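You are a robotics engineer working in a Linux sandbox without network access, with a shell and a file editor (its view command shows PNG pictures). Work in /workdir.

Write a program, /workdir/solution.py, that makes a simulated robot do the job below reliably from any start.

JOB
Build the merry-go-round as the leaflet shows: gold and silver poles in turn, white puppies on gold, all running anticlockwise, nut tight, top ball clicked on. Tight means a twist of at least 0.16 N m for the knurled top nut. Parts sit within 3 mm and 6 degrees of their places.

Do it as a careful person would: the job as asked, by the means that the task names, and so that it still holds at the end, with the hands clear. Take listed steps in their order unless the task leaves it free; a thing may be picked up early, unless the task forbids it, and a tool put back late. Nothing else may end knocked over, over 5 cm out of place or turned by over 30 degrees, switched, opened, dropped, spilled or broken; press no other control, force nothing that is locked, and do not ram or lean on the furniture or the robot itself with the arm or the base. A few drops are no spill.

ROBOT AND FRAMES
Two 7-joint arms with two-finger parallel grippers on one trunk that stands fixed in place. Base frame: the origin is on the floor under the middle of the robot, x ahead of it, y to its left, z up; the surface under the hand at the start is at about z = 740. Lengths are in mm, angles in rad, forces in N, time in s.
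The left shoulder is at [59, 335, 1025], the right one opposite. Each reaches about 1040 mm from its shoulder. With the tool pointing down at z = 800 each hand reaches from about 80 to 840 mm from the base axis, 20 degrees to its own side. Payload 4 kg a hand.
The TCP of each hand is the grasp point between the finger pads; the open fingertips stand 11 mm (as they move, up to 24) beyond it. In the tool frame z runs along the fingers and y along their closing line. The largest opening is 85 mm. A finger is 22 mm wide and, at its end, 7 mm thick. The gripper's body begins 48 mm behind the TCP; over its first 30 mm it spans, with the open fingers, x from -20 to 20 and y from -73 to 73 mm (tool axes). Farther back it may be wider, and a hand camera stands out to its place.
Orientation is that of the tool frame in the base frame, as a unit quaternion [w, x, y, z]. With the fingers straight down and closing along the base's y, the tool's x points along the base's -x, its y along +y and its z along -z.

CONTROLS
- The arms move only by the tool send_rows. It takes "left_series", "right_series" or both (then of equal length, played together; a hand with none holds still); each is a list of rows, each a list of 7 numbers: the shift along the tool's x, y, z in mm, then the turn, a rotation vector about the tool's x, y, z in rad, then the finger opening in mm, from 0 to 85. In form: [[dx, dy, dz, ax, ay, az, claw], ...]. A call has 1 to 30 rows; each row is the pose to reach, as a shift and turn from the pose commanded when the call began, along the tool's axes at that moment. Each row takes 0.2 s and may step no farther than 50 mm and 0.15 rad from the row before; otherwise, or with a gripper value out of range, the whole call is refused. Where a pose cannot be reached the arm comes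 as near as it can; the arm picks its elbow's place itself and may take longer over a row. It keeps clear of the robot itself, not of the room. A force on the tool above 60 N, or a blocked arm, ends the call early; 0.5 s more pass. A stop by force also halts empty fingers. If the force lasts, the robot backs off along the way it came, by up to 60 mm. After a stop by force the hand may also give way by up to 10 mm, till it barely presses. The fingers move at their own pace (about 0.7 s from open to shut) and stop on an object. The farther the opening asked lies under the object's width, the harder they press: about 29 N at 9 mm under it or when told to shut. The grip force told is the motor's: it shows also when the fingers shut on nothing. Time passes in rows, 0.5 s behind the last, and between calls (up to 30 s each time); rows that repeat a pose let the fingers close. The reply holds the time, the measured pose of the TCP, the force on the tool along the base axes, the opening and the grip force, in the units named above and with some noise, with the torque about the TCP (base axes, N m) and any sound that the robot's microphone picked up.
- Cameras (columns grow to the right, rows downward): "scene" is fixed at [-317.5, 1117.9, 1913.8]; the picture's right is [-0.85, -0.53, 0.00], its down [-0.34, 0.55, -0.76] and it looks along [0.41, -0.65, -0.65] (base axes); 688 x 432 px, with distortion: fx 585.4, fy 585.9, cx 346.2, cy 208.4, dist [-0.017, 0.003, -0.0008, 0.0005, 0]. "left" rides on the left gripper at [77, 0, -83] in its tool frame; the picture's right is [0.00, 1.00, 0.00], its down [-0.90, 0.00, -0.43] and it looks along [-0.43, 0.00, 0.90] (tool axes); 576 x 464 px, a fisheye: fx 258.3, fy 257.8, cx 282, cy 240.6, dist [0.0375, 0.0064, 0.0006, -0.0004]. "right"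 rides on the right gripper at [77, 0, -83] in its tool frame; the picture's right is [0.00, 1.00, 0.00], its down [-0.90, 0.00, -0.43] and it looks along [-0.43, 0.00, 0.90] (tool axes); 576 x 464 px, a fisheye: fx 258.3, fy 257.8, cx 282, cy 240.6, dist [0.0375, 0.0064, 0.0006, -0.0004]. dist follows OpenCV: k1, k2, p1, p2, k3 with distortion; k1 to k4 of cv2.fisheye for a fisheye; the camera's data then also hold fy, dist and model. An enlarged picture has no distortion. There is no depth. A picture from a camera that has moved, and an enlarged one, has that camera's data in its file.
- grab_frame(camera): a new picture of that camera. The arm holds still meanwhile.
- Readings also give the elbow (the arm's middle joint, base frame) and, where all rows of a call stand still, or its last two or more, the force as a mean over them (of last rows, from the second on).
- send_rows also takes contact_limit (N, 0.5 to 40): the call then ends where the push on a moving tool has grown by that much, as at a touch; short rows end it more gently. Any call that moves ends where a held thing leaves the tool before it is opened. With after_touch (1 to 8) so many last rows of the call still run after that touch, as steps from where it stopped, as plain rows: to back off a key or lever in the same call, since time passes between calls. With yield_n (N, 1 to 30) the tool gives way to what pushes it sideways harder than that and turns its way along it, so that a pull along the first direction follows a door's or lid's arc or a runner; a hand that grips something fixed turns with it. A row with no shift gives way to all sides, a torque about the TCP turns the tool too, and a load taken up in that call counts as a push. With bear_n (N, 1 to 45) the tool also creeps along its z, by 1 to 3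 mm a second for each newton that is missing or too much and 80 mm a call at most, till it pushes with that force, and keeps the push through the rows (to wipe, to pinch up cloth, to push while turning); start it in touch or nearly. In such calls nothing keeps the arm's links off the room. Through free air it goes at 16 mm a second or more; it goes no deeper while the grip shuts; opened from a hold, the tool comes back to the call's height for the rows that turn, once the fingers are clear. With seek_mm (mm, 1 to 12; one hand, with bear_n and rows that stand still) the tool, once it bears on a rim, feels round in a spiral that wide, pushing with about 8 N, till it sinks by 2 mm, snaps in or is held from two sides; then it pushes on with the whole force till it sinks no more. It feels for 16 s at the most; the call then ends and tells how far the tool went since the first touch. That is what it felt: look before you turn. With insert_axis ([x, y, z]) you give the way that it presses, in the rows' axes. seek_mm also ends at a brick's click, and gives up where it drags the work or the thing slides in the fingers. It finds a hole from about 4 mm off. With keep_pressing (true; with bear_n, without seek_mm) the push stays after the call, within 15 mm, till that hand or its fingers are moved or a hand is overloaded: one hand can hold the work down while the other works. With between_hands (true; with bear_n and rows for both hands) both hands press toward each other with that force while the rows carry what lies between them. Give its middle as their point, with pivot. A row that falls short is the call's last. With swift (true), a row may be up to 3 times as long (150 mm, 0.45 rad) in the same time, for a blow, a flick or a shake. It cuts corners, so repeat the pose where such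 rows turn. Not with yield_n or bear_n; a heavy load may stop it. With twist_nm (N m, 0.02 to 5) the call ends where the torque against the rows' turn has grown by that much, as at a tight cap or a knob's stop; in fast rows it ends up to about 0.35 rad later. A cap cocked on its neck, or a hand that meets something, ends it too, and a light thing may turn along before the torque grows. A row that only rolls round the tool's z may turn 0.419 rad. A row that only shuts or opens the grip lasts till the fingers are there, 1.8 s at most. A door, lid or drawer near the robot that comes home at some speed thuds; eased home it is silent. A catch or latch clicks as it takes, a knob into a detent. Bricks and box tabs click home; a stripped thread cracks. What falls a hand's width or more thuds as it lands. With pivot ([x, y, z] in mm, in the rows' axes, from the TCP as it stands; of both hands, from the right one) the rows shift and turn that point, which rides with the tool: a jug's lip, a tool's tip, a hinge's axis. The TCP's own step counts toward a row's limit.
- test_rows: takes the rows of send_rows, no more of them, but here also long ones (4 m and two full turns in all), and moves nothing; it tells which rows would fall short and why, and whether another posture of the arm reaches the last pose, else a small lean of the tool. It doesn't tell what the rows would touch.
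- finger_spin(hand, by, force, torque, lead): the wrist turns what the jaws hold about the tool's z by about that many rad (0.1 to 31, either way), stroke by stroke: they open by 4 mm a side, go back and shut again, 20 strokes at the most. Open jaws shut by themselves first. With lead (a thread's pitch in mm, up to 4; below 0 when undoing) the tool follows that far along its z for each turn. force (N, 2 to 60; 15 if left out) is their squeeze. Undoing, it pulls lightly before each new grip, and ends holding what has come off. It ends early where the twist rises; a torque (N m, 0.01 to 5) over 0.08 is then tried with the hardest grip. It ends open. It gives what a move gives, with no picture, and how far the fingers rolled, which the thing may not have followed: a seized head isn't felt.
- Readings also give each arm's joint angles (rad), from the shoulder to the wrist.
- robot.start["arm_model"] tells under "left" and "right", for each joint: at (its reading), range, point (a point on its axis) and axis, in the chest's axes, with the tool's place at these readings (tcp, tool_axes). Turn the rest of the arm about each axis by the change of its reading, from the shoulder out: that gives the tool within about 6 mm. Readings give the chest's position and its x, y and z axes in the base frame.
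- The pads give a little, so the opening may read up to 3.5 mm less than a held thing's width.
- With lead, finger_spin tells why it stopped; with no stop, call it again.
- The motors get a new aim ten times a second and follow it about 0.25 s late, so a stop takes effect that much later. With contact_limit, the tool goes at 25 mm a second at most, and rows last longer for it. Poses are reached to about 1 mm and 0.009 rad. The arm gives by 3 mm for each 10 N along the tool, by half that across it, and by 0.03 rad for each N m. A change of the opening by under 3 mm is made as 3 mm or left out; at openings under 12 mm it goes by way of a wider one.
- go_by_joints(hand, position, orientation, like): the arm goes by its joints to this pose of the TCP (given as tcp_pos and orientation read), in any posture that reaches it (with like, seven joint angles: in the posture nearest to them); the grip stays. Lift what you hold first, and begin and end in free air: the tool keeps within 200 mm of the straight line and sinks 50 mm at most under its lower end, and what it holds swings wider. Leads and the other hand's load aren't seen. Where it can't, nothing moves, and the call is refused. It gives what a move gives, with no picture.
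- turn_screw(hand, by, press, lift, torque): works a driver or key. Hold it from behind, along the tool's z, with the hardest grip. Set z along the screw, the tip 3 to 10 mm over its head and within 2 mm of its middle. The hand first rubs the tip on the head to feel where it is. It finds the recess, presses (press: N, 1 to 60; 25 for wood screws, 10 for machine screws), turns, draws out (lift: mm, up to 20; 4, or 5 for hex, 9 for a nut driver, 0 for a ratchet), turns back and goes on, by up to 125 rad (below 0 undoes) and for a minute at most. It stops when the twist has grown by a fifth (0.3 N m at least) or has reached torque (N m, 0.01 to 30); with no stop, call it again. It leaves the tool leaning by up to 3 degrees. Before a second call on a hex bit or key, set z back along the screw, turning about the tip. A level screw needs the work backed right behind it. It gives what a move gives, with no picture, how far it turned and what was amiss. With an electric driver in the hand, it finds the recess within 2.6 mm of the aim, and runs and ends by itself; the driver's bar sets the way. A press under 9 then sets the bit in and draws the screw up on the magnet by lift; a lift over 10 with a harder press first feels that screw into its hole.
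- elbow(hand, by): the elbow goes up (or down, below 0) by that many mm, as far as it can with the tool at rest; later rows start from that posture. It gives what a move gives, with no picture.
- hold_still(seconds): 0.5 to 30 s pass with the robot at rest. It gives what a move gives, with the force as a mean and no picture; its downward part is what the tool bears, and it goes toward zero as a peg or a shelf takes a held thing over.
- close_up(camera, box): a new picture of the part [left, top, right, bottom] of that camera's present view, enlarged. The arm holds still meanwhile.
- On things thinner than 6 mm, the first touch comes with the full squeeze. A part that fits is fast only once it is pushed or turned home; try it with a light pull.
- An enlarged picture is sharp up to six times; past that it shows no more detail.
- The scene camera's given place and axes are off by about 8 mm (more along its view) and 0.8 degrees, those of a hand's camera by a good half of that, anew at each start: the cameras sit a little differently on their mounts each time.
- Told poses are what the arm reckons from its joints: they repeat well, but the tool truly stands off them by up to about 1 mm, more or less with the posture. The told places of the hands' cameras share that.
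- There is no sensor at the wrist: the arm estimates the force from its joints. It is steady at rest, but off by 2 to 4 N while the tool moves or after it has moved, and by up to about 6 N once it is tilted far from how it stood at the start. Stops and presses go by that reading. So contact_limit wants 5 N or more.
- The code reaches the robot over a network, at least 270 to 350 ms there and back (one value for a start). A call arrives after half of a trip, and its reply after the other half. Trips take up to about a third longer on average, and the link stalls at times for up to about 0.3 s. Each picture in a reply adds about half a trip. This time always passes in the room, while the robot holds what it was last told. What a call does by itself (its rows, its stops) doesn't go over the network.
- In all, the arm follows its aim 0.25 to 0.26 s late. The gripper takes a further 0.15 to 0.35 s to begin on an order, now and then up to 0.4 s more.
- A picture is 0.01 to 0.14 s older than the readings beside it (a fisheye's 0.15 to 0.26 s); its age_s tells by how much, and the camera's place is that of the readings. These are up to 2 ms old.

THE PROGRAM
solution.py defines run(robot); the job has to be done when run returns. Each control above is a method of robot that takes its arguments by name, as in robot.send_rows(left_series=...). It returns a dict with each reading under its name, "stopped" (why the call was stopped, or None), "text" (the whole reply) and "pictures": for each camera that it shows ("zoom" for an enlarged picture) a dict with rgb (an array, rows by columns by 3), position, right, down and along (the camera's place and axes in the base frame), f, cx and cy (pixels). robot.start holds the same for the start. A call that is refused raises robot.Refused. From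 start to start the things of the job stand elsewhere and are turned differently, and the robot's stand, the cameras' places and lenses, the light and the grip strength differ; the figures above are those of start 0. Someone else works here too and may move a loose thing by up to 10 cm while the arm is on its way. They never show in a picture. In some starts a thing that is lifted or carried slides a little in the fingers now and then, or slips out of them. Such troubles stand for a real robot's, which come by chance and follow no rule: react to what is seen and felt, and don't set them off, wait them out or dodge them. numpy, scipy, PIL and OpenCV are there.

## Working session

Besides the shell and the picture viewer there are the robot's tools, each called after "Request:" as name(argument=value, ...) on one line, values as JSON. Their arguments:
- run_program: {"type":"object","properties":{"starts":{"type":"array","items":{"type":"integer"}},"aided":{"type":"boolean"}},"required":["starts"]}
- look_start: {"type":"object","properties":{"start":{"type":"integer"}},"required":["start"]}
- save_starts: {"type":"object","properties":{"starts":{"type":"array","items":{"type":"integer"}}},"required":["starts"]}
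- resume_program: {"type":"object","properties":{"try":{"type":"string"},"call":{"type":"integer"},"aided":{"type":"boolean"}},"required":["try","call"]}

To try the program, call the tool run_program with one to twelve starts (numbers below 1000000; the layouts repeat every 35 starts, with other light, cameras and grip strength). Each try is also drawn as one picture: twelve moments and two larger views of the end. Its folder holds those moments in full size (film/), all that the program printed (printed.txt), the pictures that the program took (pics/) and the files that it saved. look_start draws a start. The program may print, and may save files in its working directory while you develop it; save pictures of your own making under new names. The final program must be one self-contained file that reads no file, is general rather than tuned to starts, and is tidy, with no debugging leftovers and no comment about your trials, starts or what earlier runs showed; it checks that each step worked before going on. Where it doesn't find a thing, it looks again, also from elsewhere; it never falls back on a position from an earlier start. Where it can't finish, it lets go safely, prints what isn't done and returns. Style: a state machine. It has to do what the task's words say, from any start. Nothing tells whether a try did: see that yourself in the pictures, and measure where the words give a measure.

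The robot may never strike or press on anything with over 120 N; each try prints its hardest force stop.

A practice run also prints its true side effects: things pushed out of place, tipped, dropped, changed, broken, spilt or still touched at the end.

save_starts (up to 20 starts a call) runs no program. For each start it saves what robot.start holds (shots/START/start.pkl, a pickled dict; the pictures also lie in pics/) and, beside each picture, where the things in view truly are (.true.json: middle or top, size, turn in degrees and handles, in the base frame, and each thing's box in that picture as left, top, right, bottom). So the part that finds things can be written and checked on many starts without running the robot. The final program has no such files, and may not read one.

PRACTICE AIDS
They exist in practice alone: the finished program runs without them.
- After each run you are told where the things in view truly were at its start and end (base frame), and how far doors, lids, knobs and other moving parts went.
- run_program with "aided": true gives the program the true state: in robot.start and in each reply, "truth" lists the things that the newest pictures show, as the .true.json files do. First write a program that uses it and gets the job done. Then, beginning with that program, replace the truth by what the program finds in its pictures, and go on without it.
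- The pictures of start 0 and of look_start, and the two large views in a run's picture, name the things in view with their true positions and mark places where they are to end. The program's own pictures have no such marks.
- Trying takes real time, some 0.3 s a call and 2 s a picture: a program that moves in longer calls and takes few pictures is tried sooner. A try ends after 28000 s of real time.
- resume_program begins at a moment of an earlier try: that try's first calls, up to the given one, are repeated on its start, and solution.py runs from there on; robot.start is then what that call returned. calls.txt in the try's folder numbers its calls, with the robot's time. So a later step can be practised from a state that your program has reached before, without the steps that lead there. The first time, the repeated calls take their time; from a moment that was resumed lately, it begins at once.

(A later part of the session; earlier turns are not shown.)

```bash
cd /workdir; cat dev/src/30_vision.py
```

```text
# ---------------------------------------------------------------- seeing

def chroma(rgb):
    """Redness, blueness and brightness, as logarithms."""
    red, green, blue = np.moveaxis(np.log(rgb.astype(np.float32) + 6), -1, 0)
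    return np.stack([red - green, blue - green, green], -1)


def table_colour(rgb):
    """The chroma of the green cutting mat, against which all colours are judged."""
    values = chroma(cv2.blur(rgb, (3, 3))).reshape(-1, 3)
    middle = np.array([-0.32, -0.15])
    for reach in (0.18, 0.1, 0.06):
        middle = np.median(values[np.linalg.norm(values[:, :2] - middle[:2], axis=1) < reach], axis=0)
    return middle


def ramp(values, nothing, full):
    return np.clip((values - nothing) / (full - nothing), 0, 1)


def pixels(picture, local):
    """Where points of the camera's frame lie in its picture."""
    side, depth = local[..., :2], local[..., 2:]
    if picture.get('model') == 'fisheye':
        radius = np.maximum(np.linalg.norm(side, axis=-1, keepdims=True), 1e-6)
        angle = np.arctan2(radius, depth)
        side = side / radius * angle * np.polyval([*picture['dist'][::-1], 1], angle ** 2)
    else:
        side = side / np.maximum(depth, 1e-3)
    return side * [picture['f'], picture.get('fy', picture['f'])] + [picture['cx'], picture['cy']]


def in_frame(picture, local, border=3):
    spot = pixels(picture, local)
    inside = (spot > border) & (spot < np.array(picture['rgb'].shape[1::-1]) - border)
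    return inside.all(-1) & (unit(local)[..., 2] > 0.5)


class View:
    """A picture of a hand's camera, with the pose that the hand had."""

    def __init__(self, picture, hand):
        self.picture, self.hand = picture, hand
        axes = orthonormal(np.column_stack([picture['right'], picture['down'], picture['along']]))
        self.tool = pose(hand.T[:3, 3], axes @ LENS[:3, :3].T)
        self.screens = hand.bodies(self.tool)
        self.blurs = {}

    @property
    def eye(self):
        return carry(self.tool, self.hand.lens[:3, 3])

    def local(self, points):
        return carry(inverse(self.tool @ self.hand.lens), points)

    def grain(self, point):
        """The size of a pixel at this point, in mm."""
        return np.linalg.norm(point - self.eye) / self.picture['f']

    def frames(self, points):
        return in_frame(self.picture, self.local(points))

    def sees(self, points, solids):
        seen = self.frames(points)
        for shape, T in self.screens + solids:
            if seen.any():
                back = inverse(T)
                seen[seen] = ~shape.hides(carry(back, points[seen]), carry(back, self.eye))
        return seen

    def sample(self, image, points):
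        spot = pixels(self.picture, self.local(points)).astype(np.float32)
        return cv2.remap(image, spot[..., 0], spot[..., 1], cv2.INTER_LINEAR, borderMode=cv2.BORDER_REPLICATE)

    def tones(self, blur):
        """The blurred picture on a scale where equal steps stand out equally."""
        blur = round(2 * blur) / 2
        if blur not in self.blurs:
            scale = 120 / np.exp(self.hand.green[2])
            self.blurs[blur] = cv2.GaussianBlur(np.sqrt(self.picture['rgb'].astype(np.float32) * np.float32(scale) + 8), (0, 0), blur)
        return self.blurs[blur]

    def noise(self):
        """The slope that the tones have where there is no edge."""
        tones = self.tones(1)
        return np.median(np.linalg.norm(tones[2::4, ::4] - tones[:-2:4, ::4], axis=2)) / 2

    def colours(self):
        """For each colour, how well each pixel matches it."""
        rgb = cv2.GaussianBlur(self.picture['rgb'], (0, 0), 0.6 if self.picture['f'] < 400 else 1.2)
        red, blue, light = np.moveaxis((chroma(rgb) - self.hand.green).astype(np.float32), -1, 0)
        maps = {RED: ramp(red, 0.75, 0.95) * ramp(blue + 0.2 * red, -0.12, 0.05),
                TEAL: ramp(blue - 0.35 * red, 0.06, 0.13) * ramp(red, 0.22, 0.1) * ramp(light, -0.9, -0.6),
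                GOLD: np.maximum(ramp(blue + 0.75 * red, -0.05, -0.2) * ramp(blue, -0.25, -0.4),
                                 ramp(blue + 1.5 * red, 0.5, 0.38) * ramp(blue, -0.02, -0.1) * ramp(light, 0.3, 0.45)),
                WHITE: ramp(red, 0.15, 0.24) * ramp(red, 0.58, 0.47) * ramp(blue, -0.12, -0.02) * ramp(light, 0.1, 0.35),
                BROWN: ramp(red - 0.5 * blue, 0.76, 0.9) * ramp(blue + 0.2 * red, 0.0, -0.1),
                WOOD: ramp(red, 0.36, 0.46) * ramp(red, 0.95, 0.8) * ramp(blue, -0.02, -0.1) * ramp(blue, -0.6, -0.45),
                GREEN: ramp(np.hypot(red, 1.5 * blue), 0.24, 0.14)}
        return maps | {colour + STRIPED: np.maximum(maps[colour], maps[WHITE]) for colour in (RED, TEAL)}

    def unexplained(self, colour, solids):
        """Where the picture shows this colour and none of the known things accounts for it."""
        known = np.zeros(self.picture['rgb'].shape[:2], np.uint8)
        for shape, T in solids:
            own = shape.colours % STRIPED == colour % STRIPED
            if colour == WHITE or colour >= STRIPED:
                own |= (shape.colours == WHITE) | (shape.colours >= STRIPED)
            points = carry(T, shape.skin[own, 0])
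            points = points[in_frame(self.picture, self.local(points), -20)]
            reach = int(np.clip(shape.radius / 30, 2, 8) / self.grain(T[:3, 3]) + 1.5)
            for spot in pixels(self.picture, self.local(points)).round().astype(int).tolist():
                cv2.circle(known, spot, reach, 1, -1)
        return self.colours[colour] * (1 - known)

    def contour(self, shape, T, solids, most):
        """The edge points of a shape that this view shows, in the shape's frame."""
        points, across, outer = shape.contour(carry(inverse(T), self.eye), most, lambda points: self.frames(carry(T, points)))
        seen = self.sees(carry(T, points), solids)
        return points[seen], across[seen], outer[seen]

    def edges(self, points, across, reach):
        """How far along `across` the nearest clear edge lies from each point, and how clear it is."""
        grain = self.grain(points.mean(0))
        reach = max(reach, 1.5 * grain)
        steps = np.linspace(-1.5 * reach, 1.5 * reach, 2 * int(min(3 * reach / grain, 40)) + 3)
        blur = max(1.0, (steps[1] - steps[0]) / grain)
        tones = self.sample(self.tones(blur), points[:, None] + steps[:, None] * across[:, None])
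        slope = np.linalg.norm(np.gradient(tones, axis=1), axis=2) * blur * grain / (steps[1] - steps[0])
        left, middle, right = slope[:, :-2], slope[:, 1:-1], slope[:, 2:]
        merit = np.where((middle >= left) & (middle > right), np.sqrt(middle) * np.exp(-0.5 * (steps[1:-1] / reach) ** 2), 0)
        best = np.arange(len(points)), merit.argmax(1)
        nudge = (left[best] - right[best]) / (2 * (left[best] - 2 * middle[best] + right[best]) - 1e-9)
        return (steps[1:-1][best[1]] + np.clip(nudge, -1, 1) * (steps[1] - steps[0]),
                ramp(middle[best] - 3 * self.noise, 0, 0.22) * (merit[best] > 0))


def likeness(view, shape, T, shifts, solids, pace):
    """How much the view looks like the shape at each of these shifts from T, and how much of it is in view."""
    eye = carry(inverse(T), view.eye)
    inside, colours, share = shape.face(eye, 90, lambda points: view.frames(carry(T, points)))
    seen = view.sees(carry(T, inside), solids)
    share *= seen.sum() / max(len(seen), 1)
    rim, across, outer = view.contour(shape, T, solids, 90) if share > 0.1 else ([], [], [])
    if len(rim) < 12:
        return np.zeros(len(shifts)), 0.0
    inside, colours = carry(T, inside[seen])[None] + shifts[:, None], colours[seen]
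    rim, across = carry(T, rim)[None] + shifts[:, None], across @ T[:3, :3].T
    grain = view.grain(T[:3, 3])
    blur = max(1.0, 0.5 * pace / grain)

    def step(way):
        ahead, behind = (view.sample(view.tones(blur), rim + sign * blur * grain * way) for sign in (1, -1))
        return ramp(np.linalg.norm(ahead - behind, axis=-1), 0.1, 1.2)

    def match(colour):
        def mean(colour_map):
            return view.sample(view.colours[colour_map], inside[:, colours == colour]).mean(1)
        if colour < STRIPED:
            return mean(colour)
        return ramp(mean(colour), 0, 0.7) * ramp(mean(colour - STRIPED), -0.03, 0.1) * ramp(mean(WHITE), -0.02, 0.2)

    sharp = (step(across) - 0.7 * step(np.cross(across, unit(view.eye - T[:3, 3])))).mean(1)
    tints = [(match(colour), np.sqrt(count)) for colour, count in Counter(colours).items() if colour != PLAIN and count > 2]
    if not tints:
        return 2 * sharp * (1 - view.sample(view.colours[GOLD], inside).mean(1)), share
    tint = np.exp(np.average([np.log(share + 0.03) for share, _ in tints], 0, [weight for _, weight in tints]))
    main = Counter(colours[colours != PLAIN]).most_common(1)[0][0]
    spill = 0.0
    if outer.any():
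        spill = view.sample(view.colours[main], rim[:, outer] + (2.5 * grain + 0.6 * pace) * across[outer]).mean(1)
    return tint * (1 - 0.8 * spill) ** 2 * (0.5 + np.maximum(sharp, 0)), share


def scan(views, shape, starts, reach, pace, solids):
    """The likeliest pose among level shifts of the given poses, with its likeness."""
    steps = np.arange(-round(reach / pace), round(reach / pace) + 1) * pace
    shifts = np.array([(x, y, 0.0) for x in steps for y in steps])
    best = (-1.0, starts[0])
    for T in starts:
        scores, shares = zip(*[likeness(view, shape, T, shifts, solids, pace) for view in views])
        total = np.array(shares) @ np.array(scores) / max(sum(shares), 0.6)
        if total.max() > best[0]:
            best = (float(total.max()), shifted(T, shifts[total.argmax()]))
    return best


def robust_step(rows, gaps, weights, scale, stiffness, pull):
    """The step that closes the gaps best, heeding outliers ever less, against springs to the start."""
    step = np.zeros(rows.shape[1])
    for k in range(8):
        heed = weights / (1 + ((gaps - rows @ step) / (0.15 + 0.3 * scale * 0.7 ** k)) ** 2)
        step = np.linalg.solve(rows.T @ (rows * heed[:, None]) + np.diag(stiffness), rows.T @ (heed * gaps) - stiffness * pull)
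    return step


def narrowing(reach, least):
    return [*np.geomspace(max(reach, least), least, 2 + int(3 * np.log(max(reach / least, 1)))), least]


Fit = namedtuple('Fit', 'T quality')
FAIR, GOOD, SURE = 0.5, 0.75, 0.9


def share_found(across, gap, clear, grain):
    """The share of a shape's edges that the picture shows; edges of a rare direction count for more."""
    alike = ((across @ across.T) ** 8).mean(1)
    return float(np.average((clear > 0.1) & (np.abs(gap) < 0.3 + grain), weights=1 / (alike + 0.08)))


def fit(views, shape, T, doubt, solids, reach=2.5, axes=np.eye(3), pivot=None):
    """Lays the shape's edges on those of the pictures.

    `doubt` tells how far T may be off along and about the three axes. The quality is the share of
    edges that were found, in the view that fits worst.
    """
    pivot = shape.middle if pivot is None else pivot
    stiffness, moved = 1 / np.array([*doubt, 0.2]) ** 2, np.zeros(7)
    for k, scale in enumerate(narrowing(reach, 0.5)):
        if k % 3 == 0:
            contours = [(view, *view.contour(shape, T, solids, 320)[:2]) for view in views]
            contours = [contour for contour in contours if len(contour[1]) > 25]
            if not contours:
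                return Fit(T, 0.0)
        centre, rows, gaps, weights, found = carry(T, pivot), [], [], [], []
        for view, points, across in contours:
            points, across = carry(T, points), across @ T[:3, :3].T
            gap, clear = view.edges(points, across, scale)
            grain = view.grain(centre)
            rows.append(np.c_[across @ axes, np.cross(points - centre, across) @ axes, np.ones(len(gap))])
            gaps.append(gap - moved[6])
            weights.append(clear * 25 / (0.1 + grain) ** 2 / max(len(gap), 150))
            found.append((across, gap, clear, grain))
        step = robust_step(np.vstack(rows), np.concatenate(gaps), np.concatenate(weights), scale, stiffness, moved)
        moved += step
        swing = turn(axes @ step[3:6], 1)
        T = pose(centre + axes @ step[:3] - swing @ centre, swing) @ T
    return Fit(T, min(share_found(*edges) for edges in found))


def calibrate(views, shape, T, solids):
    """Corrects the place of the hand's camera from views from all sides of one thing, whose height is known."""
    hand = views[0].hand
    stiffness = 1 / np.array([50, 50, 0.01, 0.3] + [10] * 3 + [0.03] * 3 + [0.3, 1]) ** 2
    apparent = []
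    for view in views:
        rough = scan([view], shape, [T], 15, 1.5, solids)[1]
        rough = scan([view], shape, [rough @ skew for skew in skews(10, 2.5)], 3, 1, solids)[1]
        apparent.append(fit([view], shape, rough, [3, 3, 3, 0.01, 0.01, 0.03], solids).T)
    for scale in (1.5, 2, 1.5, 1, 0.7, 0.5, 0.5):
        rows, gaps, weights, found = [], [], [], []
        for view, seeming in zip(views, apparent):
            local, across, _ = view.contour(shape, seeming, solids, 320)
            if len(local) < 40:
                return Fit(T, 0.0)
            points, across = carry(seeming, local), across @ seeming[:3, :3].T
            gap, clear = view.edges(points, across, scale)
            camera, grain = (view.tool @ hand.lens)[:3, :3], view.grain(T[:3, 3])
            rows.append(np.c_[across, np.cross(points - T[:3, 3], across)[:, 2], -across @ camera,
                              -np.cross(points - view.eye, across) @ camera, np.ones(len(gap)), np.full(len(gap), grain)])
            gaps.append(gap + ((points - carry(T, local)) * across).sum(1))
            weights.append(clear)
            found.append(share_found(across, gap, clear, grain))
        step = robust_step(np.vstack(rows), np.concatenate(gaps), np.concatenate(weights),
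                           scale if apparent[0] is T else 30, stiffness, 0)
        T = pose(T[:3, 3] + step[:3], turn(Z, step[3]) @ T[:3, :3])
        hand.lens = hand.lens @ pose(step[4:7], turn(step[7:10], 1))
        apparent = [T] * len(views)
    return Fit(T, float(min(found)))
```

```bash
cd /workdir; cat dev/src/50_hand.py dev/src/55_find.py
```

```text
# ---------------------------------------------------------------- hands

SWING_ROOM = 22.0


class Stuck(Exception):
    """A step could not be carried out as planned."""


class Scene:
    """What is known of the things on the table."""

    def __init__(self):
        self.things, self.hands, self.table = [], [], None

    def solids(self, but=()):
        return [(thing.shape, thing.T) for thing in self.things if thing.T is not None and thing not in but]

    def riders(self, carrier):
        return [thing for thing in self.things if thing.rides_on(carrier)]

    def within_reach(self, point):
        return any(np.linalg.norm((point - hand.arm.shoulder)[:2]) < 740 for hand in self.hands)

    def inside_table(self, point):
        return cv2.pointPolygonTest(self.table, (float(point[0]), float(point[1])), True)

    def floor(self, x, y):
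        """The height of the table or of the tray at these places."""
        points = np.stack(np.broadcast_arrays(x, y, TABLE), -1)
        on_tray = [(np.abs(carry(inverse(thing.T), points)[..., :2]) < BOARD.half[:2]).all(-1)
                   for thing in self.things if thing.kind in (POLE_TRAY, PUPPY_TRAY) and thing.T is not None]
        return TABLE + TRAY_HEIGHT * np.any([np.zeros(points.shape[:-1], bool), *on_tray], axis=0)

    def spare_places(self, but):
        """Free places on the table, the roomiest and handiest first."""
        taken = np.concatenate([carry(T, shape.skin[::5, 0]) for shape, T in self.solids(but)])[:, :2]
        places = [np.array([x, y, TABLE]) for x in range(240, 680, 20) for y in range(-540, 541, 20)]
        merit = {tuple(place): min(np.linalg.norm(taken - place[:2], axis=1).min(), 2 * self.inside_table(place), 110)
                 - 0.1 * np.hypot(place[0] - 430, abs(place[1]) - 200) for place in places}
        while places:
            best = max(places, key=lambda place: merit[tuple(place)])
            yield best
            places = [place for place in places if np.linalg.norm(place - best) > 70 and merit[tuple(place)] > 20]

    def clearance(self, points, margins, but=()):
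        """The least distance of the points from the table and the things, beyond their margins."""
        least = (points[:, 2] - TABLE - margins).min()
        low, high = points.min(0), points.max(0)
        for shape, T in self.solids(but):
            middle = carry(T, shape.middle)
            if np.linalg.norm(middle - np.clip(middle, low, high)) < shape.radius + 30:
                local = carry(inverse(T), points)
                near = (np.abs(local - shape.middle) < shape.half + 30 + margins[:, None]).all(1)
                if near.any():
                    least = min(least, (shape.distance(local[near]) - margins[near]).min())
        return min(least, 30)


def between(start, end, share):
    swing = rotvec(start[:3, :3].T @ end[:3, :3])
    return pose(start[:3, 3] + share * (end[:3, 3] - start[:3, 3]), start[:3, :3] @ turn(swing, share))


def steps_between(start, end, length, angle):
    return max(1, int(np.ceil(max(np.linalg.norm(end[:3, 3] - start[:3, 3]) / length,
                                  np.linalg.norm(rotvec(start[:3, :3].T @ end[:3, :3])) / angle))))


def raised(T, level):
    return shifted(T, Z * max(0.0, level - T[2, 3]))


class Hand:
    """One arm with its gripper and camera. It holds `load`, whose pose in the tool frame is `grip`."""

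    def __init__(self, robot, side, scene):
        self.robot, self.side, self.scene = robot, side, scene
        start = robot.start
        self.arm = Arm(start['arm_model'][side], pose(start['chest position'], orthonormal(np.transpose(start['chest axes']))))
        self.fisheye = start['pictures'][side]
        self.green = table_colour(self.fisheye['rgb'])
        self.lens, self.claw, self.load, self.grip, self.held_width = LENS, 85.0, None, None, 0.0
        self.lost, self.snapped, self.dice = False, False, np.random.default_rng(0)
        self.read(start)

    def read(self, reply):
        w, x, y, z = reply[self.side + '_orientation']
        self.T = pose(reply[self.side + '_tcp_pos'], Rotation.from_quat([x, y, z, w]).as_matrix())
        self.angles = np.array(reply[self.side + '_joint angles'])
        self.width, self.force = reply[self.side + '_width'], np.array(reply[self.side + '_contact_force'])
        self.snapped |= 'snap' in str(reply.get('heard'))
        if self.load and (self.width < self.held_width - 2.5 or 'left the tool' in (reply['stopped'] or '')):
            self.lost = True
            raise Stuck(f'the {self.unload().kind.name} slipped out of the fingers')
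        return reply

    def unload(self):
        """Takes note that the load is no longer held, and gives it."""
        part, self.load = self.load, None
        part.put(self.T @ self.grip)
        return part

    def row(self, T):
        step = inverse(self.T) @ T
        return [*step[:3, 3].tolist(), *rotvec(step[:3, :3]).tolist(), float(self.claw)]

    def send(self, rows, **options):
        return self.read(self.robot.send_rows(**{self.side + '_series': rows}, **options))

    def glide(self, goal, step=45.0, settle=2, **options):
        """Moves the tool straight to the goal; tells why it stopped short, if it did."""
        while True:
            count = steps_between(self.T, goal, step, 0.14)
            rows = [self.row(between(self.T, goal, k / count)) for k in range(1, count + 1)]
            last = count + settle <= 30
            stopped = self.send(rows + rows[-1:] * settle if last else rows[:25], **options)['stopped']
            if stopped or last:
                return stopped

    def set_claw(self, opening):
        self.claw = float(np.clip(opening, 0, 85))
        self.send([self.row(self.T)] * 2)

    def open_by(self, gap):
        self.set_claw(max(self.width, 6) + gap)

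    def reaches(self, poses):
        return 'short' not in self.robot.test_rows(**{self.side + '_series': [self.row(T) for T in poses]})['text']

    def bodies(self, T):
        held = [(self.load.shape, T @ self.grip)] if self.load else []
        return [(gripper(round(min(self.width, 85))), T)] + held

    def room(self, T, joints=None, but=()):
        """How far the hand, its load and its forearm would be from everything else."""
        points = np.concatenate([carry(place, shape.skin[::3, 0]) for shape, place in self.bodies(T)])
        margins = np.zeros(len(points))
        if joints is not None:
            points = np.concatenate([points, np.linspace(joints[1], joints[2], 12)])
            margins = np.concatenate([margins, np.full(12, 48.0)])
        other = next(hand for hand in self.scene.hands if hand is not self)
        corners = [other.arm.shoulder - 250 * Z, *other.arm.forward(other.angles)[1], other.T[:3, 3]]
        limbs = np.concatenate([np.linspace(start, end, 6) for start, end in itertools.pairwise(corners)])
        apart = np.linalg.norm(points[::10, None] - limbs, axis=2).min() - 110
        return min(apart, self.scene.clearance(points, margins, but))

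    def line_room(self, start, end, but=()):
        count = steps_between(start, end, 12, 0.1)
        return min(self.room(between(start, end, k / count), but=but) for k in range(1, count + 1))

    def swing_is_free(self, first, last):
        count = int(np.abs(last - first).max() / 0.06) + 2
        path = [self.arm.forward(angles) for angles in np.linspace(first, last, count)]
        places = np.array([T[:3, 3] for T, _ in path])
        if (np.linalg.norm(places - np.linspace(places[0], places[-1], count), axis=1).max() > 170
                or places[:, 2].min() < min(places[0, 2], places[-1, 2]) - 40):
            return False
        return all(self.room(T, joints) > SWING_ROOM for T, joints in path)

    def swing(self, goal, angles, splits=2):
        """Goes by the joints to the goal; in halves, if the robot finds no way at one go."""
        x, y, z, w = Rotation.from_matrix(goal[:3, :3]).as_quat().tolist()
        try:
            self.read(self.robot.go_by_joints(hand=self.side, position=goal[:3, 3].tolist(), orientation=[w, x, y, z],
                                              like=angles.tolist()))
        except self.robot.Refused:
            if not splits:
                raise Stuck(f'the {self.side} arm finds no way') from None
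            halfway = (self.angles + angles) / 2
            self.swing(self.arm.forward(halfway)[0], halfway, splits - 1)
            self.swing(goal, angles, splits - 1)

    def rise(self, least, step):
        """Goes straight up by this much or more, till the hand and its load are in the clear."""
        height = least
        while height < 230 and self.room(shifted(self.T, Z * height)) < 9:
            height += 10
        while height > 10 and not np.isfinite(self.arm.posture([shifted(self.T, Z * height)])[1]):
            height -= 10
        if self.glide(shifted(self.T, Z * height), step):
            raise Stuck(f'the {self.side} hand is caught')

    def gates(self, T, then=()):
        """For ever higher levels, a pose over T up to there that the arm can get to from T in a straight line.

        Where the arm is too short for that, the pose is drawn in toward the shoulder.
        """
        least, gate = min(2, self.room(T) - 1), T
        inward = unit((self.arm.shoulder - T[:3, 3]) * [1, 1, 0])
        for level in np.arange(780, 1240, 30):
            for back in (0, 40, 90) if level > T[2, 3] else ():
                higher = shifted(raised(T, level), back * inward)
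                if np.isfinite(self.arm.posture([higher, T, *then])[1]):
                    if self.line_room(T if back else gate, higher) > least:
                        gate = higher
                    break
            yield gate

    def route(self, first, last, detours):
        """Postures that lead freely from the first to the last, straight or by way of one more; or None."""
        if self.swing_is_free(first, last):
            return [last]
        for spread in np.linspace(0.1, 0.5, detours):
            via = (first + last) / 2 + spread * self.dice.normal(size=7) * [1, 1, 0.6, 1, 0.6, 1, 0]
            T, joints = self.arm.forward(via)
            if ((via > self.arm.low + 0.15) & (via < self.arm.high - 0.15)).all() and T[2, 2] < -0.5 and joints[1, 2] > 1080:
                if self.room(T, joints) > 28 and self.swing_is_free(first, via) and self.swing_is_free(via, last):
                    return [via, last]
        return None

    def travel(self, goal, then=()):
        """Takes the tool through free air to the goal, in a posture from which it can go on to `then`."""
        angles, strain = self.arm.posture([goal, *then], self.angles)
        if not np.isfinite(strain):
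            raise Stuck(f'the {self.side} arm does not reach there')
        margin = min(10, self.room(self.T) - 1, self.room(goal) - 1)
        if (np.abs(angles - self.angles).max() < 0.8 and self.line_room(self.T, goal) > margin
                and self.reaches([goal, *then])):
            return self.arrive(goal)
        tried = None
        for detours in (0, 25):
            for start, end in zip(self.gates(self.T), self.gates(goal, then)):
                if tried == (start[2, 3], end[2, 3]) or min(self.room(start), self.room(end)) < SWING_ROOM:
                    continue
                tried = start[2, 3], end[2, 3]
                last = self.arm.posture([end, goal, *then], self.angles)[0]
                first = self.arm.nearest(start, self.angles)
                if first is None or not self.route(first, last, detours):
                    continue
                if start[2, 3] > self.T[2, 3]:
                    self.glide(start, settle=0)
                route = self.route(self.angles, last, 4 * detours)
                if route:
                    for via in route[:-1]:
                        self.swing(self.arm.forward(via)[0], via)
                    self.swing(end, last)
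                    return self.arrive(goal)
        raise Stuck(f'the {self.side} arm has no free way')

    def arrive(self, goal):
        stopped = self.glide(goal)
        if stopped or np.linalg.norm(self.T[:3, 3] - goal[:3, 3]) > 4:
            raise Stuck(f'the {self.side} arm did not arrive: {stopped}')

    def survey(self):
        return View(self.robot.grab_frame(camera=self.side)['pictures'][self.side], self)

    def look(self, point, radius):
        """An enlarged picture of the ball of this radius round the point."""
        local = carry(inverse(self.T @ self.lens), point)
        size = np.array(self.fisheye['rgb'].shape[1::-1])
        half = np.clip(self.fisheye['f'] * radius / np.linalg.norm(local), 48, 200)
        middle = np.clip(pixels(self.fisheye, local), half, size - half)
        box = np.round([*(middle - half), *(middle + half)]).astype(int).tolist()
        return View(self.robot.close_up(camera=self.side, box=box)['pictures']['zoom'], self)
# ---------------------------------------------------------------- finding

def grid(pace):
    return np.meshgrid(np.arange(100, 1000, pace), np.arange(-700, 700, pace), indexing='ij')


def best_views(views, point, count):
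    """The views that look down on the point most steeply."""
    usable = [view for view in views if view.sees(point[None], [])[0]]
    return sorted(usable, key=lambda view: np.linalg.norm((view.eye - point)[:2]))[:count]


def mosaic(views, points, colour, solids):
    """How much of a colour the views agree to see at these points, apart from that of known things."""
    votes, looks = np.zeros(points.shape[:-1]), np.full(points.shape[:-1], 0.02)
    for view in views:
        heed = view.frames(points) * unit(view.eye - points)[..., 2] ** 8
        votes += heed * view.sample(view.unexplained(colour, solids), points)
        looks += heed
    return votes / looks


def table_outline(views):
    """The corners of the rectangle that the green mat fills."""
    x, y = grid(8)
    green = mosaic(views, np.stack([x, y, np.full(x.shape, TABLE)], -1), GREEN, []) > 0.6
    green = cv2.morphologyEx(green.astype(np.uint8), cv2.MORPH_OPEN, np.ones((3, 3))) > 0
    return cv2.boxPoints(cv2.minAreaRect(np.float32(np.c_[x[green], y[green]])))


def blobs(views, kind, scene, solids, level):
    """Places on the table where the kind's colour stands out in a patch of about its size, the clearest first."""
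    size = np.sort(kind.shape.half)[1]
    pace = np.clip(size / 4, 3, 12)
    x, y = grid(pace)
    floor = scene.floor(x, y) if level is None else np.full(x.shape, level)
    points = np.stack([x, y, floor + min(kind.shape.middle[2] + kind.shape.half[2], 25)], -1)
    seen = mosaic(views, points, kind.colour, solids)
    patch = cv2.GaussianBlur(seen, (0, 0), 0.5 * size / pace) - 0.8 * cv2.GaussianBlur(seen, (0, 0), 1.3 * size / pace)
    peaks = (patch == cv2.dilate(patch, np.ones((5, 5)))) & (patch > 0.03)
    peaks = [(height, place) for height, place in zip(patch[peaks], points[peaks])
             if scene.inside_table(place) > 0 and (size > 50 or scene.within_reach(place))]
    peaks.sort(key=lambda peak: -peak[0])
    return [place for height, place in peaks[:8 if size < 50 else 3] if height > 0.25 * peaks[0][0]]


def resting(kind, scene, place, level=None):
    """The poses in which a thing of this kind may rest with its middle over the place."""
    size = np.sort(kind.shape.half)[1]
    round_about = place + min(size, 20) * np.array([0 * X, X, -X, Y, -Y])
    floors = np.unique(scene.floor(*round_about.T[:2])) if level is None else [level]
    return [shifted(rest, [*(place - carry(rest, kind.shape.middle))[:2], floor]) for rest in kind.rests for floor in floors]


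def sightings(views, thing, scene, but, level=None):
    """Poses in which the thing may lie, on this level if it is known, the likeliest first with their likeness."""
    shape, solids = thing.shape, scene.solids(but)
    size = np.sort(shape.half)[1]
    pace, found = np.clip(size / 8, 2, 8), []
    for place in blobs(views, thing.kind, scene, solids, level):
        near = best_views(views, place, 3 if size < 50 else 5)
        if near:
            start = scan(near, shape, resting(thing.kind, scene, place, level), max(0.7 * size, 12), pace, solids)[1]
            T, quality = fit(near, shape, start, [5, 5, 3, 0.005, 0.005, 0.1], solids, 1.5 * pace)
            T = raised(T, start[2, 3])
            if size > 50 or scene.clearance(carry(T, shape.skin[:, 0]), np.zeros(len(shape.skin)), but) > -9:
                found.append((scan(near, shape, [T], 2, 2, solids)[0] * (0.5 + 0.5 * quality), T))
    return sorted(found, key=lambda sighting: -sighting[0])


def presence(views, thing, scene):
    """How much the views look as if the thing were where it is thought to be."""
    if thing.T is None:
        return 0.0
    near = best_views(views, thing.middle, 3)
    return scan(near, thing.shape, [thing.T], 2, 2, scene.solids(scene.riders(thing)))[0] if near else 1.0


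def find(views, things, scene, level=None):
    """Puts things where pictures from high above show them, the clearest first; a pose known so far is favoured."""
    but, options, taken = [rider for thing in things for rider in scene.riders(thing)], [], {}
    for thing in things:
        poses = [(1.5 * presence(views, thing, scene) + 0.08, thing.T)] if thing.T is not None else []
        for likeness, T in poses + [sighting for sighting in sightings(views, thing, scene, but, level) if sighting[0] > 0.04]:
            place = carry(T, thing.shape.middle)[:2]
            options.append((likeness * 0.4 ** sum(np.linalg.norm(place - miss[:2]) < 15 for miss in thing.misses), thing, T, place))
    for _, thing, T, place in sorted(options, key=lambda option: -option[0]):
        if thing not in taken and all(np.linalg.norm(place - other) > 18 for other in taken.values()):
            taken[thing] = place
            if thing.T is None or not np.allclose(T, thing.T):
                thing.put(T)


def about(T, point, R):
    """The pose T, turned by R about a point of its own frame."""
    centre = carry(T, point)
    return pose(centre - R @ centre, R) @ T


def best_of(fits):
    return max(fits, key=lambda found: found.quality)


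def measured(views, thing, scene):
    """The pose of a loose thing from close views; it is first sought as it lay, then in any pose near there."""
    shape, solids = thing.shape, scene.solids(scene.riders(thing))

    def rated(T, lean, reach):
        T, quality = fit(views, shape, T, [3, 3, 3, lean, lean, 0.1], solids, reach)
        return Fit(T, quality * float(ramp(scan(views, shape, [T], 1, 1, solids)[0], 0.05, 0.2)))

    def settled(start):
        free = rated(rated(start, 0.001, 3).T, 0.15, 2.5)
        slope = angle_between(free.T[:3, 2], Z)
        rest = min((angle_between(rest[:3, 2], Z) for rest in thing.kind.rests), key=lambda angle: abs(angle - slope))
        if abs(rest - slope) > 0.12 or thing.kind in (GOLD_POLE, SILVER_POLE):
            return free
        level = rated(about(free.T, shape.middle, turn(unit(np.cross(Z, free.T[:3, 2])), rest - slope)), 0.001, 1.5)
        return level if level.quality > free.quality - 0.05 else free

    best = settled(thing.T)
    if best.quality < SURE:
        turns = [about(thing.T, shape.middle, turn(Z, angle)) for angle in (0, 0.12, -0.12, np.pi)]
        best = best_of([best] + [settled(scan(views, shape, starts, 6, 1, solids)[1]) for starts in (turns[:1], turns[1:])])
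    if best.quality < GOOD + 0.05:
        starts = resting(thing.kind, scene, thing.middle)
        starts += [about(shifted(starts[0], 8 * Z), shape.middle, turn(flat(angle), lean))
                   for angle in np.arange(8) * np.pi / 4 for lean in (0.2, 0.45)]
        ranked = sorted((scan(views, shape, [T], 16, 2, solids) for T in starts), key=lambda found: -found[0])
        best = best_of([best] + [settled(T) for _, T in ranked[:5]])
    return best


def located(views, shape, starts, reach, doubt, solids, **options):
    """The pose of a part of the merry-go-round, which lies near one of the starts, most likely the first."""
    return best_of(fit(views, shape, T, doubt, solids, 3, **options)
                   for T in (starts[0], scan(views, shape, starts, reach, 1, solids)[1]))


def leanings(upright):
    """Poses that a pole may have within the play of its socket, the upright one first."""
    return [upright] + [about(upright, 5 * Z, turn(upright[:3, :3] @ [a, b, 0], 0.03))
                        for a, b in itertools.product(range(-2, 3), repeat=2) if a or b]


def in_fingers(view, shape, grip, pivot, solids):
    """The pose of a held part, which may have slid down and swung between the pads."""
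    closing, expected = view.tool[:3, 1], view.tool @ grip
    level = unit(np.cross(closing, Z))
    axes = np.column_stack([level, closing, np.cross(level, closing)])

    def settled(sag, swing, loose):
        start = about(shifted(expected, -sag * Z), pivot, turn(closing, swing))
        return fit([view], shape, start, [0.4, 0.8, 0.6 * loose, 0.01, 0.015 * loose, 0.01], solids, 1 + loose / 2, axes, pivot)

    best = settled(0, 0, 1)
    swings = (0,) if best.quality > GOOD else (0, 0.07, -0.07, 0.16, -0.16)
    slid = [settled(sag, swing, 3) for sag in (0, 2.5, 5, 7.5, 10) for swing in swings]
    return best_of([best] + [Fit(T, quality - 0.03) for T, quality in slid])
```

```bash
cd /workdir; cat dev/src/60_plan.py; sed -n 1,270p dev/src/70_job.py
```

```text
# ---------------------------------------------------------------- planning

HOVER = 11.0
Pick = namedtuple('Pick', 'hand style flip grip tool opening cost')


def upward(T, height):
    """Poses from T up to this height over it, closer together at first."""
    return [shifted(T, Z * h) for h in (0, 5, 12, 22, 36, 60, 100, 150) if h < height] + [shifted(T, Z * height)]


@functools.cache
def guarded(opening):
    """The surface points of the fingers and of the rest of the hand, with the distance that each is to keep."""
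    points = gripper(opening).skin[:, 0]
    behind = fingertip(opening) - points[:, 2]
    margins = np.interp(behind, [0, 4, 12, 30, 120], [-0.7, 1, 1, 2, 6])
    return [(points[part], margins[part]) for part in (behind < 40, behind >= 40)]


def crowding(scene, opening, poses, but=(), slack=0.0):
    """A cost that grows as the gripper comes nearer to things along these poses; infinite if too near."""
    rooms = []
    for T in poses:
        rooms.append([scene.clearance(carry(T, points), margins, but) for points, margins in guarded(round(opening))])
        if min(rooms[-1]) < -slack:
            return np.inf
    fingers, body = np.transpose(rooms)
    return 2.5 * np.exp(-fingers[1:].min(initial=30) / 2) + 2 * np.exp(-body.min() / 5)


def approach_height(thing):
    return 2 * min(thing.shape.radius, 25) + 5


def pick_cost(scene, thing, style, tool):
    """The best opening for taking the thing with the tool at this pose, and what its narrowness costs."""
    if not np.isfinite(crowding(scene, style.width, [tool], [thing])):
        return np.inf, None
    for extra, cost in ((14, 0), (10, 0.3), (6, 1.0)):
        cost += crowding(scene, style.width + extra, upward(tool, approach_height(thing)))
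        if np.isfinite(cost):
            return cost, style.width + extra
    return np.inf, None


def place_cost(scene, thing, width, tool, entry, slack):
    """The best opening for letting go with the tool at this pose, and what its narrowness costs."""
    path = upward(tool, entry + HOVER)
    down = crowding(scene, width, path, [thing], slack)
    for extra, cost in ((10, 0), (6, 0.5)) if np.isfinite(down) else ():
        cost += max(down, crowding(scene, width + extra, path, [thing], slack))
        if np.isfinite(cost):
            return cost, width + extra
    return np.inf, None


def strain(hand, tool, height):
    return hand.arm.posture([shifted(tool, Z * height), tool], hand.angles)[1]


def cheapest(options, cost_of):
    """The best of options that each start with a lower bound of their cost; cost_of gives the rest of it."""
    best = (np.inf, None, None)
    for bound, *option in sorted(options, key=lambda option: option[0]):
        if bound >= best[0] - 0.2 or not np.isfinite(bound):
            break
        cost, detail = cost_of(*option)
        if bound + cost < best[0]:
            best = (bound + cost, option, detail)
    return best


Place = namedtuple('Place', 'seat opening cost')


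def plan_place(hand, thing, width, grip, seat, entry):
    """The best way for the hand to put a part that it holds so into its seat, or None."""
    options = []
    for turned in (seat @ spin for spin in thing.kind.seatings):
        tool = turned @ inverse(grip)
        options.append((strain(hand, tool, entry + HOVER + 15), turned, tool))
    cost, option, opening = cheapest(options, lambda _, tool: place_cost(hand.scene, thing, width, tool, entry, 1.2 * bool(hand.load)))
    return Place(option[0], opening, cost) if option else None


def plan_pick(hands, thing, grips, then=lambda *_: 0.0):
    """The best way to take the thing; `then` gives the cost of going on with a hand, style and grip."""
    options = []
    for hand, style, flip, side in itertools.product(hands, grips, thing.kind.flips, thing.kind.sides):
        tool = thing.T @ flip @ side @ inverse(style.grip)
        if tool[2, 2] < -0.45:
            reach = -hand.arm.side * tool[1, 3] / 250
            options.append((style.cost + reach + 3 * abs(tool[2, 1]) + strain(hand, tool, approach_height(thing)), hand, style, flip, side, tool))
    onward = {}

    def cost_of(hand, style, flip, side, tool):
        key = hand, id(style), id(side) if len(thing.kind.seatings) < len(thing.kind.sides) else None
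        if key not in onward:
            onward[key] = then(hand, style, style.grip @ inverse(side))
        if not np.isfinite(onward[key]):
            return np.inf, None
        cost, opening = pick_cost(hand.scene, thing, style, tool)
        return cost + onward[key], opening

    cost, option, opening = cheapest(options, cost_of)
    if not option:
        return None
    hand, style, flip, side, tool = option
    return Pick(hand, style, flip, style.grip @ inverse(side), tool, opening, cost)


def viewpoint(point, R, distance, sideways, downward):
    """The tool pose at which the camera sees the point in a given part of its picture."""
    sight = R @ LENS[:3, :3] @ unit([np.tan(sideways), np.tan(downward), 1])
    return pose(point - distance * sight - R @ LENS[:3, 3], R)


def plan_views(hand, shape, T, focus, radius, R, but):
    """Two tool poses with this orientation that show the shape round the focus from well apart, or None."""
    scene, point, nearest = hand.scene, carry(T, focus), max(155, 3 * radius)
    solids, options = scene.solids(but), []
    for scale, sideways, downward in itertools.product((1, 1.3, 1.7), (-0.5, 0, 0.5), (-0.6, -0.3, 0, 0.2)):
        tool = viewpoint(point, R, scale * nearest, sideways, downward)
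        eye = carry(tool, LENS[:3, 3])
        if unit(eye - point)[2] < 0.3 or hand.arm.posture([tool])[1] > 2.5 or hand.room(tool) < 27:
            continue
        edges = carry(T, shape.contour(carry(inverse(T), eye), 60, lambda p: np.linalg.norm(p - focus, axis=1) < radius)[0])
        seen = np.ones(len(edges), bool)
        for body, place in hand.bodies(tool) + solids:
            seen[seen] = ~body.hides(carry(inverse(place), edges[seen]), carry(inverse(place), eye))
        if len(edges) and seen.mean() > 0.4:
            options.append((seen.mean() ** 2 / scale, eye - point, tool))
    pairs = [(a[0] * b[0] * np.sin(min(angle_between(a[1], b[1]), 0.95)) ** 2, a[2], b[2])
             for a, b in itertools.combinations(options, 2) if angle_between(a[1], b[1]) > 0.45]
    if not pairs:
        return None
    return sorted(max(pairs, key=lambda pair: pair[0])[1:], key=lambda tool: np.linalg.norm(tool[:3, 3] - hand.T[:3, 3]))
# ---------------------------------------------------------------- the job

Step = namedtuple('Step', 'state part carrier seat entry', defaults=[0.0])
PATIENCE, PITCH = 9, 1.25
TWISTS = [(16, 0.25)] * 3 + [(4, 0.25)] + [(6, 0.19)] * 2
LOOKOUTS = [(np.pi, 0.35, [(520, 390), (520, 130), (270, 130), (270, 390)]),
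            (2.2, 0.2, [(560, 270), (420, 520), (400, 270), (420, 0), (220, 260)]),
            (4.1, 0.2, [(540, 450), (540, 60), (330, -30), (330, 230), (260, 480)])]


class Job:
    """The state machine. Each state is a method that returns the next state.

    survey -> calibrate -> take_stock -> next_step, which starts one of these until it comes to finish:
        choose -> aim -> inspect -> grasp -> insert -> release -> check -> done   (to build a part in)
        review <-> straighten, then done                                          (before the canopy)
        screw -> check -> done                                                    (the nut)
        click -> check -> done                                                    (the ball)
    A state that gets stuck leads to recover -> search, and in the end to give_up.
    """

    def __init__(self, robot):
        self.robot, self.scene = robot, Scene()
        self.scene.hands = self.hands = [Hand(robot, side, self.scene) for side in ('left', 'right')]
        self.leaflet, self.pole_tray, self.puppy_tray, self.base, self.turntable, self.canopy = self.large = [
            Thing(kind) for kind in (LEAFLET, POLE_TRAY, PUPPY_TRAY, BASE, TURNTABLE, CANOPY)]
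        self.ring, drum, spacer, ball, nut, bead = self.small = [Thing(kind) for kind in (RING, DRUM, SPACER, BALL, NUT, BEAD)]
        self.poles = [Thing(kind) for kind in (GOLD_POLE, SILVER_POLE) * 3]
        self.puppies = [Thing(kind) for kind in (WHITE_PUPPY, BROWN_PUPPY) * 3]
        self.scene.things = self.large + self.small + self.poles + self.puppies

        def on_rod(part, height, state=self.choose):
            return Step(state, part, self.base, pose(height * Z), ROD_TOP - height)

        poles = [Step(self.choose, pole, self.turntable, socket, 14) for pole, socket in zip(self.poles, SOCKETS)]
        puppies = [Step(self.choose, puppy, pole, pose((collar - 7) * Z, turn(Z, np.pi / 2)), POLE_TOP - collar)
                   for puppy, pole, collar in zip(self.puppies, self.poles, (46, 26) * 3)]
        self.steps = [on_rod(self.ring, 24), on_rod(self.turntable, 33), on_rod(drum, 60), on_rod(spacer, 104),
                      *poles, *puppies[::2], *puppies[1::2], on_rod(self.turntable, 33, self.review),
                      on_rod(self.canopy, 128), on_rod(bead, 176), on_rod(nut, 201), on_rod(nut, 192.5, self.screw),
                      on_rod(ball, 206.5), on_rod(ball, 205, self.click)]
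        self.hand, self.uncalibrated, self.views, self.crooked = self.hands[0], list(self.hands), [], []
        self.pick = self.place = self.origin = self.leaning = None
        self.setbacks = self.passes = self.rounds = 0

    @property
    def step(self):
        return self.steps[0]

    @property
    def part(self):
        return self.step.part

    @property
    def seat(self):
        return self.step.carrier.T @ self.step.seat if self.step.carrier else self.step.seat

    @property
    def demand(self):
        """The quality that a fit must have; it is eased as long as a step keeps failing."""
        return max(FAIR, GOOD - 0.04 * self.setbacks)

    def run(self):
        state = self.survey
        while state:
            state = self.enter(state)

    def enter(self, state):
        try:
            return state()
        except (Stuck, self.robot.Refused) as trouble:
            print(f'{state.__name__}: {trouble}')
            if state in (self.give_up, self.finish):
                return None
            self.setbacks += 1
            return self.recover if self.setbacks < PATIENCE else self.give_up

    # -- helpers

    def park(self, hand):
        if hand.arm.side * hand.T[1, 3] < 380 or hand.T[2, 3] < 980:
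            x, z, R = (450, 1000, hand.T[:3, :3]) if hand.load else (300, 1085, tool_axes(0))
            poses = [pose([x, hand.arm.side * 460, z], turn(Z, yaw) @ R) for yaw in np.arange(24) * np.pi / 12]
            postures = [hand.arm.posture([T], hand.angles) for T in poses]
            hand.travel(poses[np.argmin([np.abs(angles - hand.angles).max() + 0.3 * effort for angles, effort in postures])])

    def use(self, hand):
        """Makes this the working hand, with the other one out of its way."""
        self.park(self.hands[hand is self.hands[0]])
        self.hand = hand

    def look_round(self):
        """Pictures of the table from high above, taken by the empty hands, each time from other places."""
        yaw, tilt, places = LOOKOUTS[self.rounds % len(LOOKOUTS)]
        self.rounds, self.views = self.rounds + 1, []
        free = [hand for hand in self.hands if not hand.load]
        for hand in free:
            self.use(hand)
            for x, y in places + [(480, -90), (300, -110)] * (len(free) == 1):
                T = pose([x, hand.arm.side * y, 1085], tool_axes(yaw, tilt))
                if np.isfinite(hand.arm.posture([T])[1]) and hand.room(T) > SWING_ROOM:
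                    hand.travel(T)
                    self.views.append(hand.survey())

    def two_views(self, shape, T, focus, radius, tool, but):
        """Close pictures from two sides, taken with the tool turned as it will work if that can be."""
        hand = self.hand
        yaw = heading(tool[:3, 1]) - np.pi / 2
        swings = np.roll([0, 0.8, -0.8, 1.6, -1.6, 2.4, -2.4, np.pi], -(self.setbacks // 2))
        others = [turn(Z, swing) @ tool[:3, :3] if hand.load else tool_axes(yaw + swing, tilt) for swing in swings for tilt in (0, -0.4)]
        for R in [tool[:3, :3]] * (self.setbacks < 2) + others:
            poses = plan_views(hand, shape, T, focus, radius, R, but)
            if poses:
                views = []
                for at in poses:
                    hand.travel(at, [tool] if np.isfinite(hand.arm.posture([at, tool])[1]) else [])
                    views.append(hand.look(carry(T, focus), radius))
                return views
        raise Stuck('there is no clear view')

    def views_of(self, part, tool):
        return self.two_views(part.shape, part.T, part.shape.middle, part.shape.radius + 10, tool, [part])

    @staticmethod
    def missed(thing):
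        thing.misses.append(thing.middle)
        return Stuck(f'the {thing.kind.name} is not where it was')

    # -- getting to know the table

    def survey(self):
        for hand in self.hands:
            hand.glide(raised(hand.T, 1085), settle=0)
        self.look_round()
        self.scene.table = table_outline(self.views)
        for thing in self.large:
            level = TABLE if thing in self.large[:4] else None
            side = {self.pole_tray: -1, self.puppy_tray: 1}.get(thing, 0)
            found = [T for likeness, T in sightings(self.views, thing, self.scene, [thing], level) if likeness > 0.1 and side * T[1, 3] >= 0]
            if found:
                thing.put(found[0])
        find(self.views, self.small[:2], self.scene)
        for thing in [*self.large, self.ring]:
            if thing.T is None:
                raise Stuck(f'the {thing.kind.name} is not to be seen')
        return self.calibrate

    def calibrate(self):
        hand = self.uncalibrated[-1]
        self.use(hand)
        thing = max((self.ring, self.turntable), key=lambda thing: hand.arm.side * thing.T[1, 3])
        point, poses = thing.middle, []
        sights = itertools.cycle([(0.3, 300, -0.35, -0.1), (-0.25, 330, 0.35, -0.5), (0.0, 390, 0, 0.1), (0.45, 310, 0.3, 0.0)])
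        for yaw in np.arange(8) * np.pi / 4 + 0.3 * self.setbacks:
            for tilt, *sight in itertools.islice(sights, 4):
                T = viewpoint(point, tool_axes(yaw, tilt), *sight)
                angles, effort = hand.arm.posture([T])
                if effort < 2.5 and T[2, 3] > 900 and hand.room(T) > 29:
                    poses.append((angles[6], T))
                    break
        views = []
        for _, T in sorted(poses, key=lambda entry: entry[0]):
            hand.travel(T)
            views.append(hand.look(point, thing.shape.radius + 16))
        T = pose([*point[:2], self.scene.floor(*point[:2])], turn(Z, heading(thing.T[:3, 0])))
        T, quality = calibrate(views, thing.shape, T, self.scene.solids([thing]))
        if quality < self.demand - 0.05:
            hand.lens = LENS
            thing.misses.append(point)
            raise Stuck(f'the {hand.side} camera could not be calibrated')
        thing.put(T)
        thing.misses.clear()
        self.uncalibrated.pop()
        return self.calibrate if self.uncalibrated else self.take_stock

    def take_stock(self):
        for thing in self.large:
            near = best_views(self.views, thing.middle, 5)
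            thing.put(fit(near, thing.shape, thing.T, [5, 5, 2, 0.002, 0.002, 0.05], self.scene.solids([thing]), 8).T)
        for tray, holders, parts in ((self.pole_tray, POLE_HOLDERS, self.poles), (self.puppy_tray, CRADLES, self.puppies)):
            for part, holder in zip(parts, holders):
                part.put(tray.T @ holder, tray)
        self.sort_by_colour()
        self.small[1].put(None)
        find(self.views, self.small[1:], self.scene)
        self.setbacks = 0
        return self.next_step

    def sort_by_colour(self):
        """Tells gold from silver and white from brown among the parts that wait on their trays."""
        for tray, parts in ((self.pole_tray, self.poles), (self.puppy_tray, self.puppies)):
            waiting = [part for part in parts[::2] + parts[1::2] if part.carrier is tray]
            seen = [(best_views(self.views, part.middle, 3), part.T) for part in waiting]
            if all(views for views, _ in seen):
                seen.sort(key=lambda entry: -scan(entry[0], parts[0].shape, [entry[1]], 3, 1, self.scene.solids(parts))[0])
                for part, (_, T) in zip(waiting, seen):
                    part.shift_to(T)

    # -- building a part in

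    def next_step(self):
        if self.steps and not self.step.carrier:
            self.steps.pop(0)
        return self.step.state if self.steps else self.finish

    def plan(self, hands, step):
        def placing(hand, style, grip):
            seat = step.carrier.T @ step.seat if step.carrier else step.seat
            place = plan_place(hand, step.part, style.width, grip, seat, step.entry)
            return place.cost if place else np.inf
        return plan_pick(hands, step.part, step.part.kind.grips, placing)

    def asides(self, rests):
        """Steps that set the part down at free places of the table in some of these rest poses."""
        part = self.part
        for place in itertools.islice(self.scene.spare_places([part]), 5):
            for k in thin_out(len(rests), 5):
                yield Step(self.choose, part, None, shifted(rests[k], place - [*carry(rests[k], part.shape.middle)[:2], 0]))

    def detour(self):
        """A step that sets the part down where it can be taken anew as its seat needs, or else where it has room."""
        part = self.part
        origin, carrier = part.T, part.carrier
        for aside in self.asides([rest for rest in part.kind.rests if (rest[2, 2] > 0.9) != (part in self.poles)]):
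            part.put(aside.seat)
            onward = self.plan(self.hands, self.step)
            part.put(origin, carrier)
            if onward and self.plan(self.hands, aside):
                return aside
        nearest = max(rest[2, :3] @ origin[2, :3] for rest in part.kind.rests)
        for aside in self.asides([rest for rest in part.kind.rests if rest[2, :3] @ origin[2, :3] > nearest - 0.01]):
            if self.plan(self.hands, aside):
                return aside
        raise Stuck(f'the {part.kind.name} cannot be gripped')

    def choose(self):
        if self.part.T is None:
            raise Stuck(f'the {self.part.kind.name} is not to be seen')
        self.passes += 1
        if self.passes > 2 * PATIENCE:
            return self.give_up
        self.pick = self.plan(self.hands, self.step)
        if not self.pick:
            self.steps.insert(0, self.detour())
            self.pick = self.plan(self.hands, self.step)
        return self.aim

    def aim(self):
        """Measures where the part is to go."""
        self.use(self.pick.hand)
        hand, step, carrier = self.hand, self.step, self.step.carrier
        grip = hand.grip if hand.load else self.pick.grip
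        place = plan_place(hand, self.part, self.pick.style.width, grip, self.seat, step.entry)
        tool = shifted(place.seat @ inverse(grip), Z * (step.entry + HOVER)) if place else hand.T
        if carrier is self.base:
            self.measure_rod(self.two_views(ROD_TIP, carrier.T, (ROD_TOP - 10) * Z, 26, tool, [carrier]))
        elif carrier is self.turntable:
            self.measure_turntable(self.two_views(carrier.shape, carrier.T, step.seat[:3, 3] + 10 * Z, 35, tool, [carrier]))
        elif carrier:
            views = self.views_of(carrier, tool)
            self.measure_turntable(views)
            self.leaning, quality = self.on_turntable(views, carrier)
            if quality < self.demand:
                raise Stuck(f'the {carrier.kind.name} does not stand in its socket')
        return self.insert if hand.load else self.inspect

    def measure_rod(self, views):
        T, quality = located(views, ROD_TIP, [self.base.T], 5, [2, 2, 2, 0.001, 0.001, 0.001], self.scene.solids([self.base]))
        if quality < self.demand:
            raise self.missed(self.base)
```

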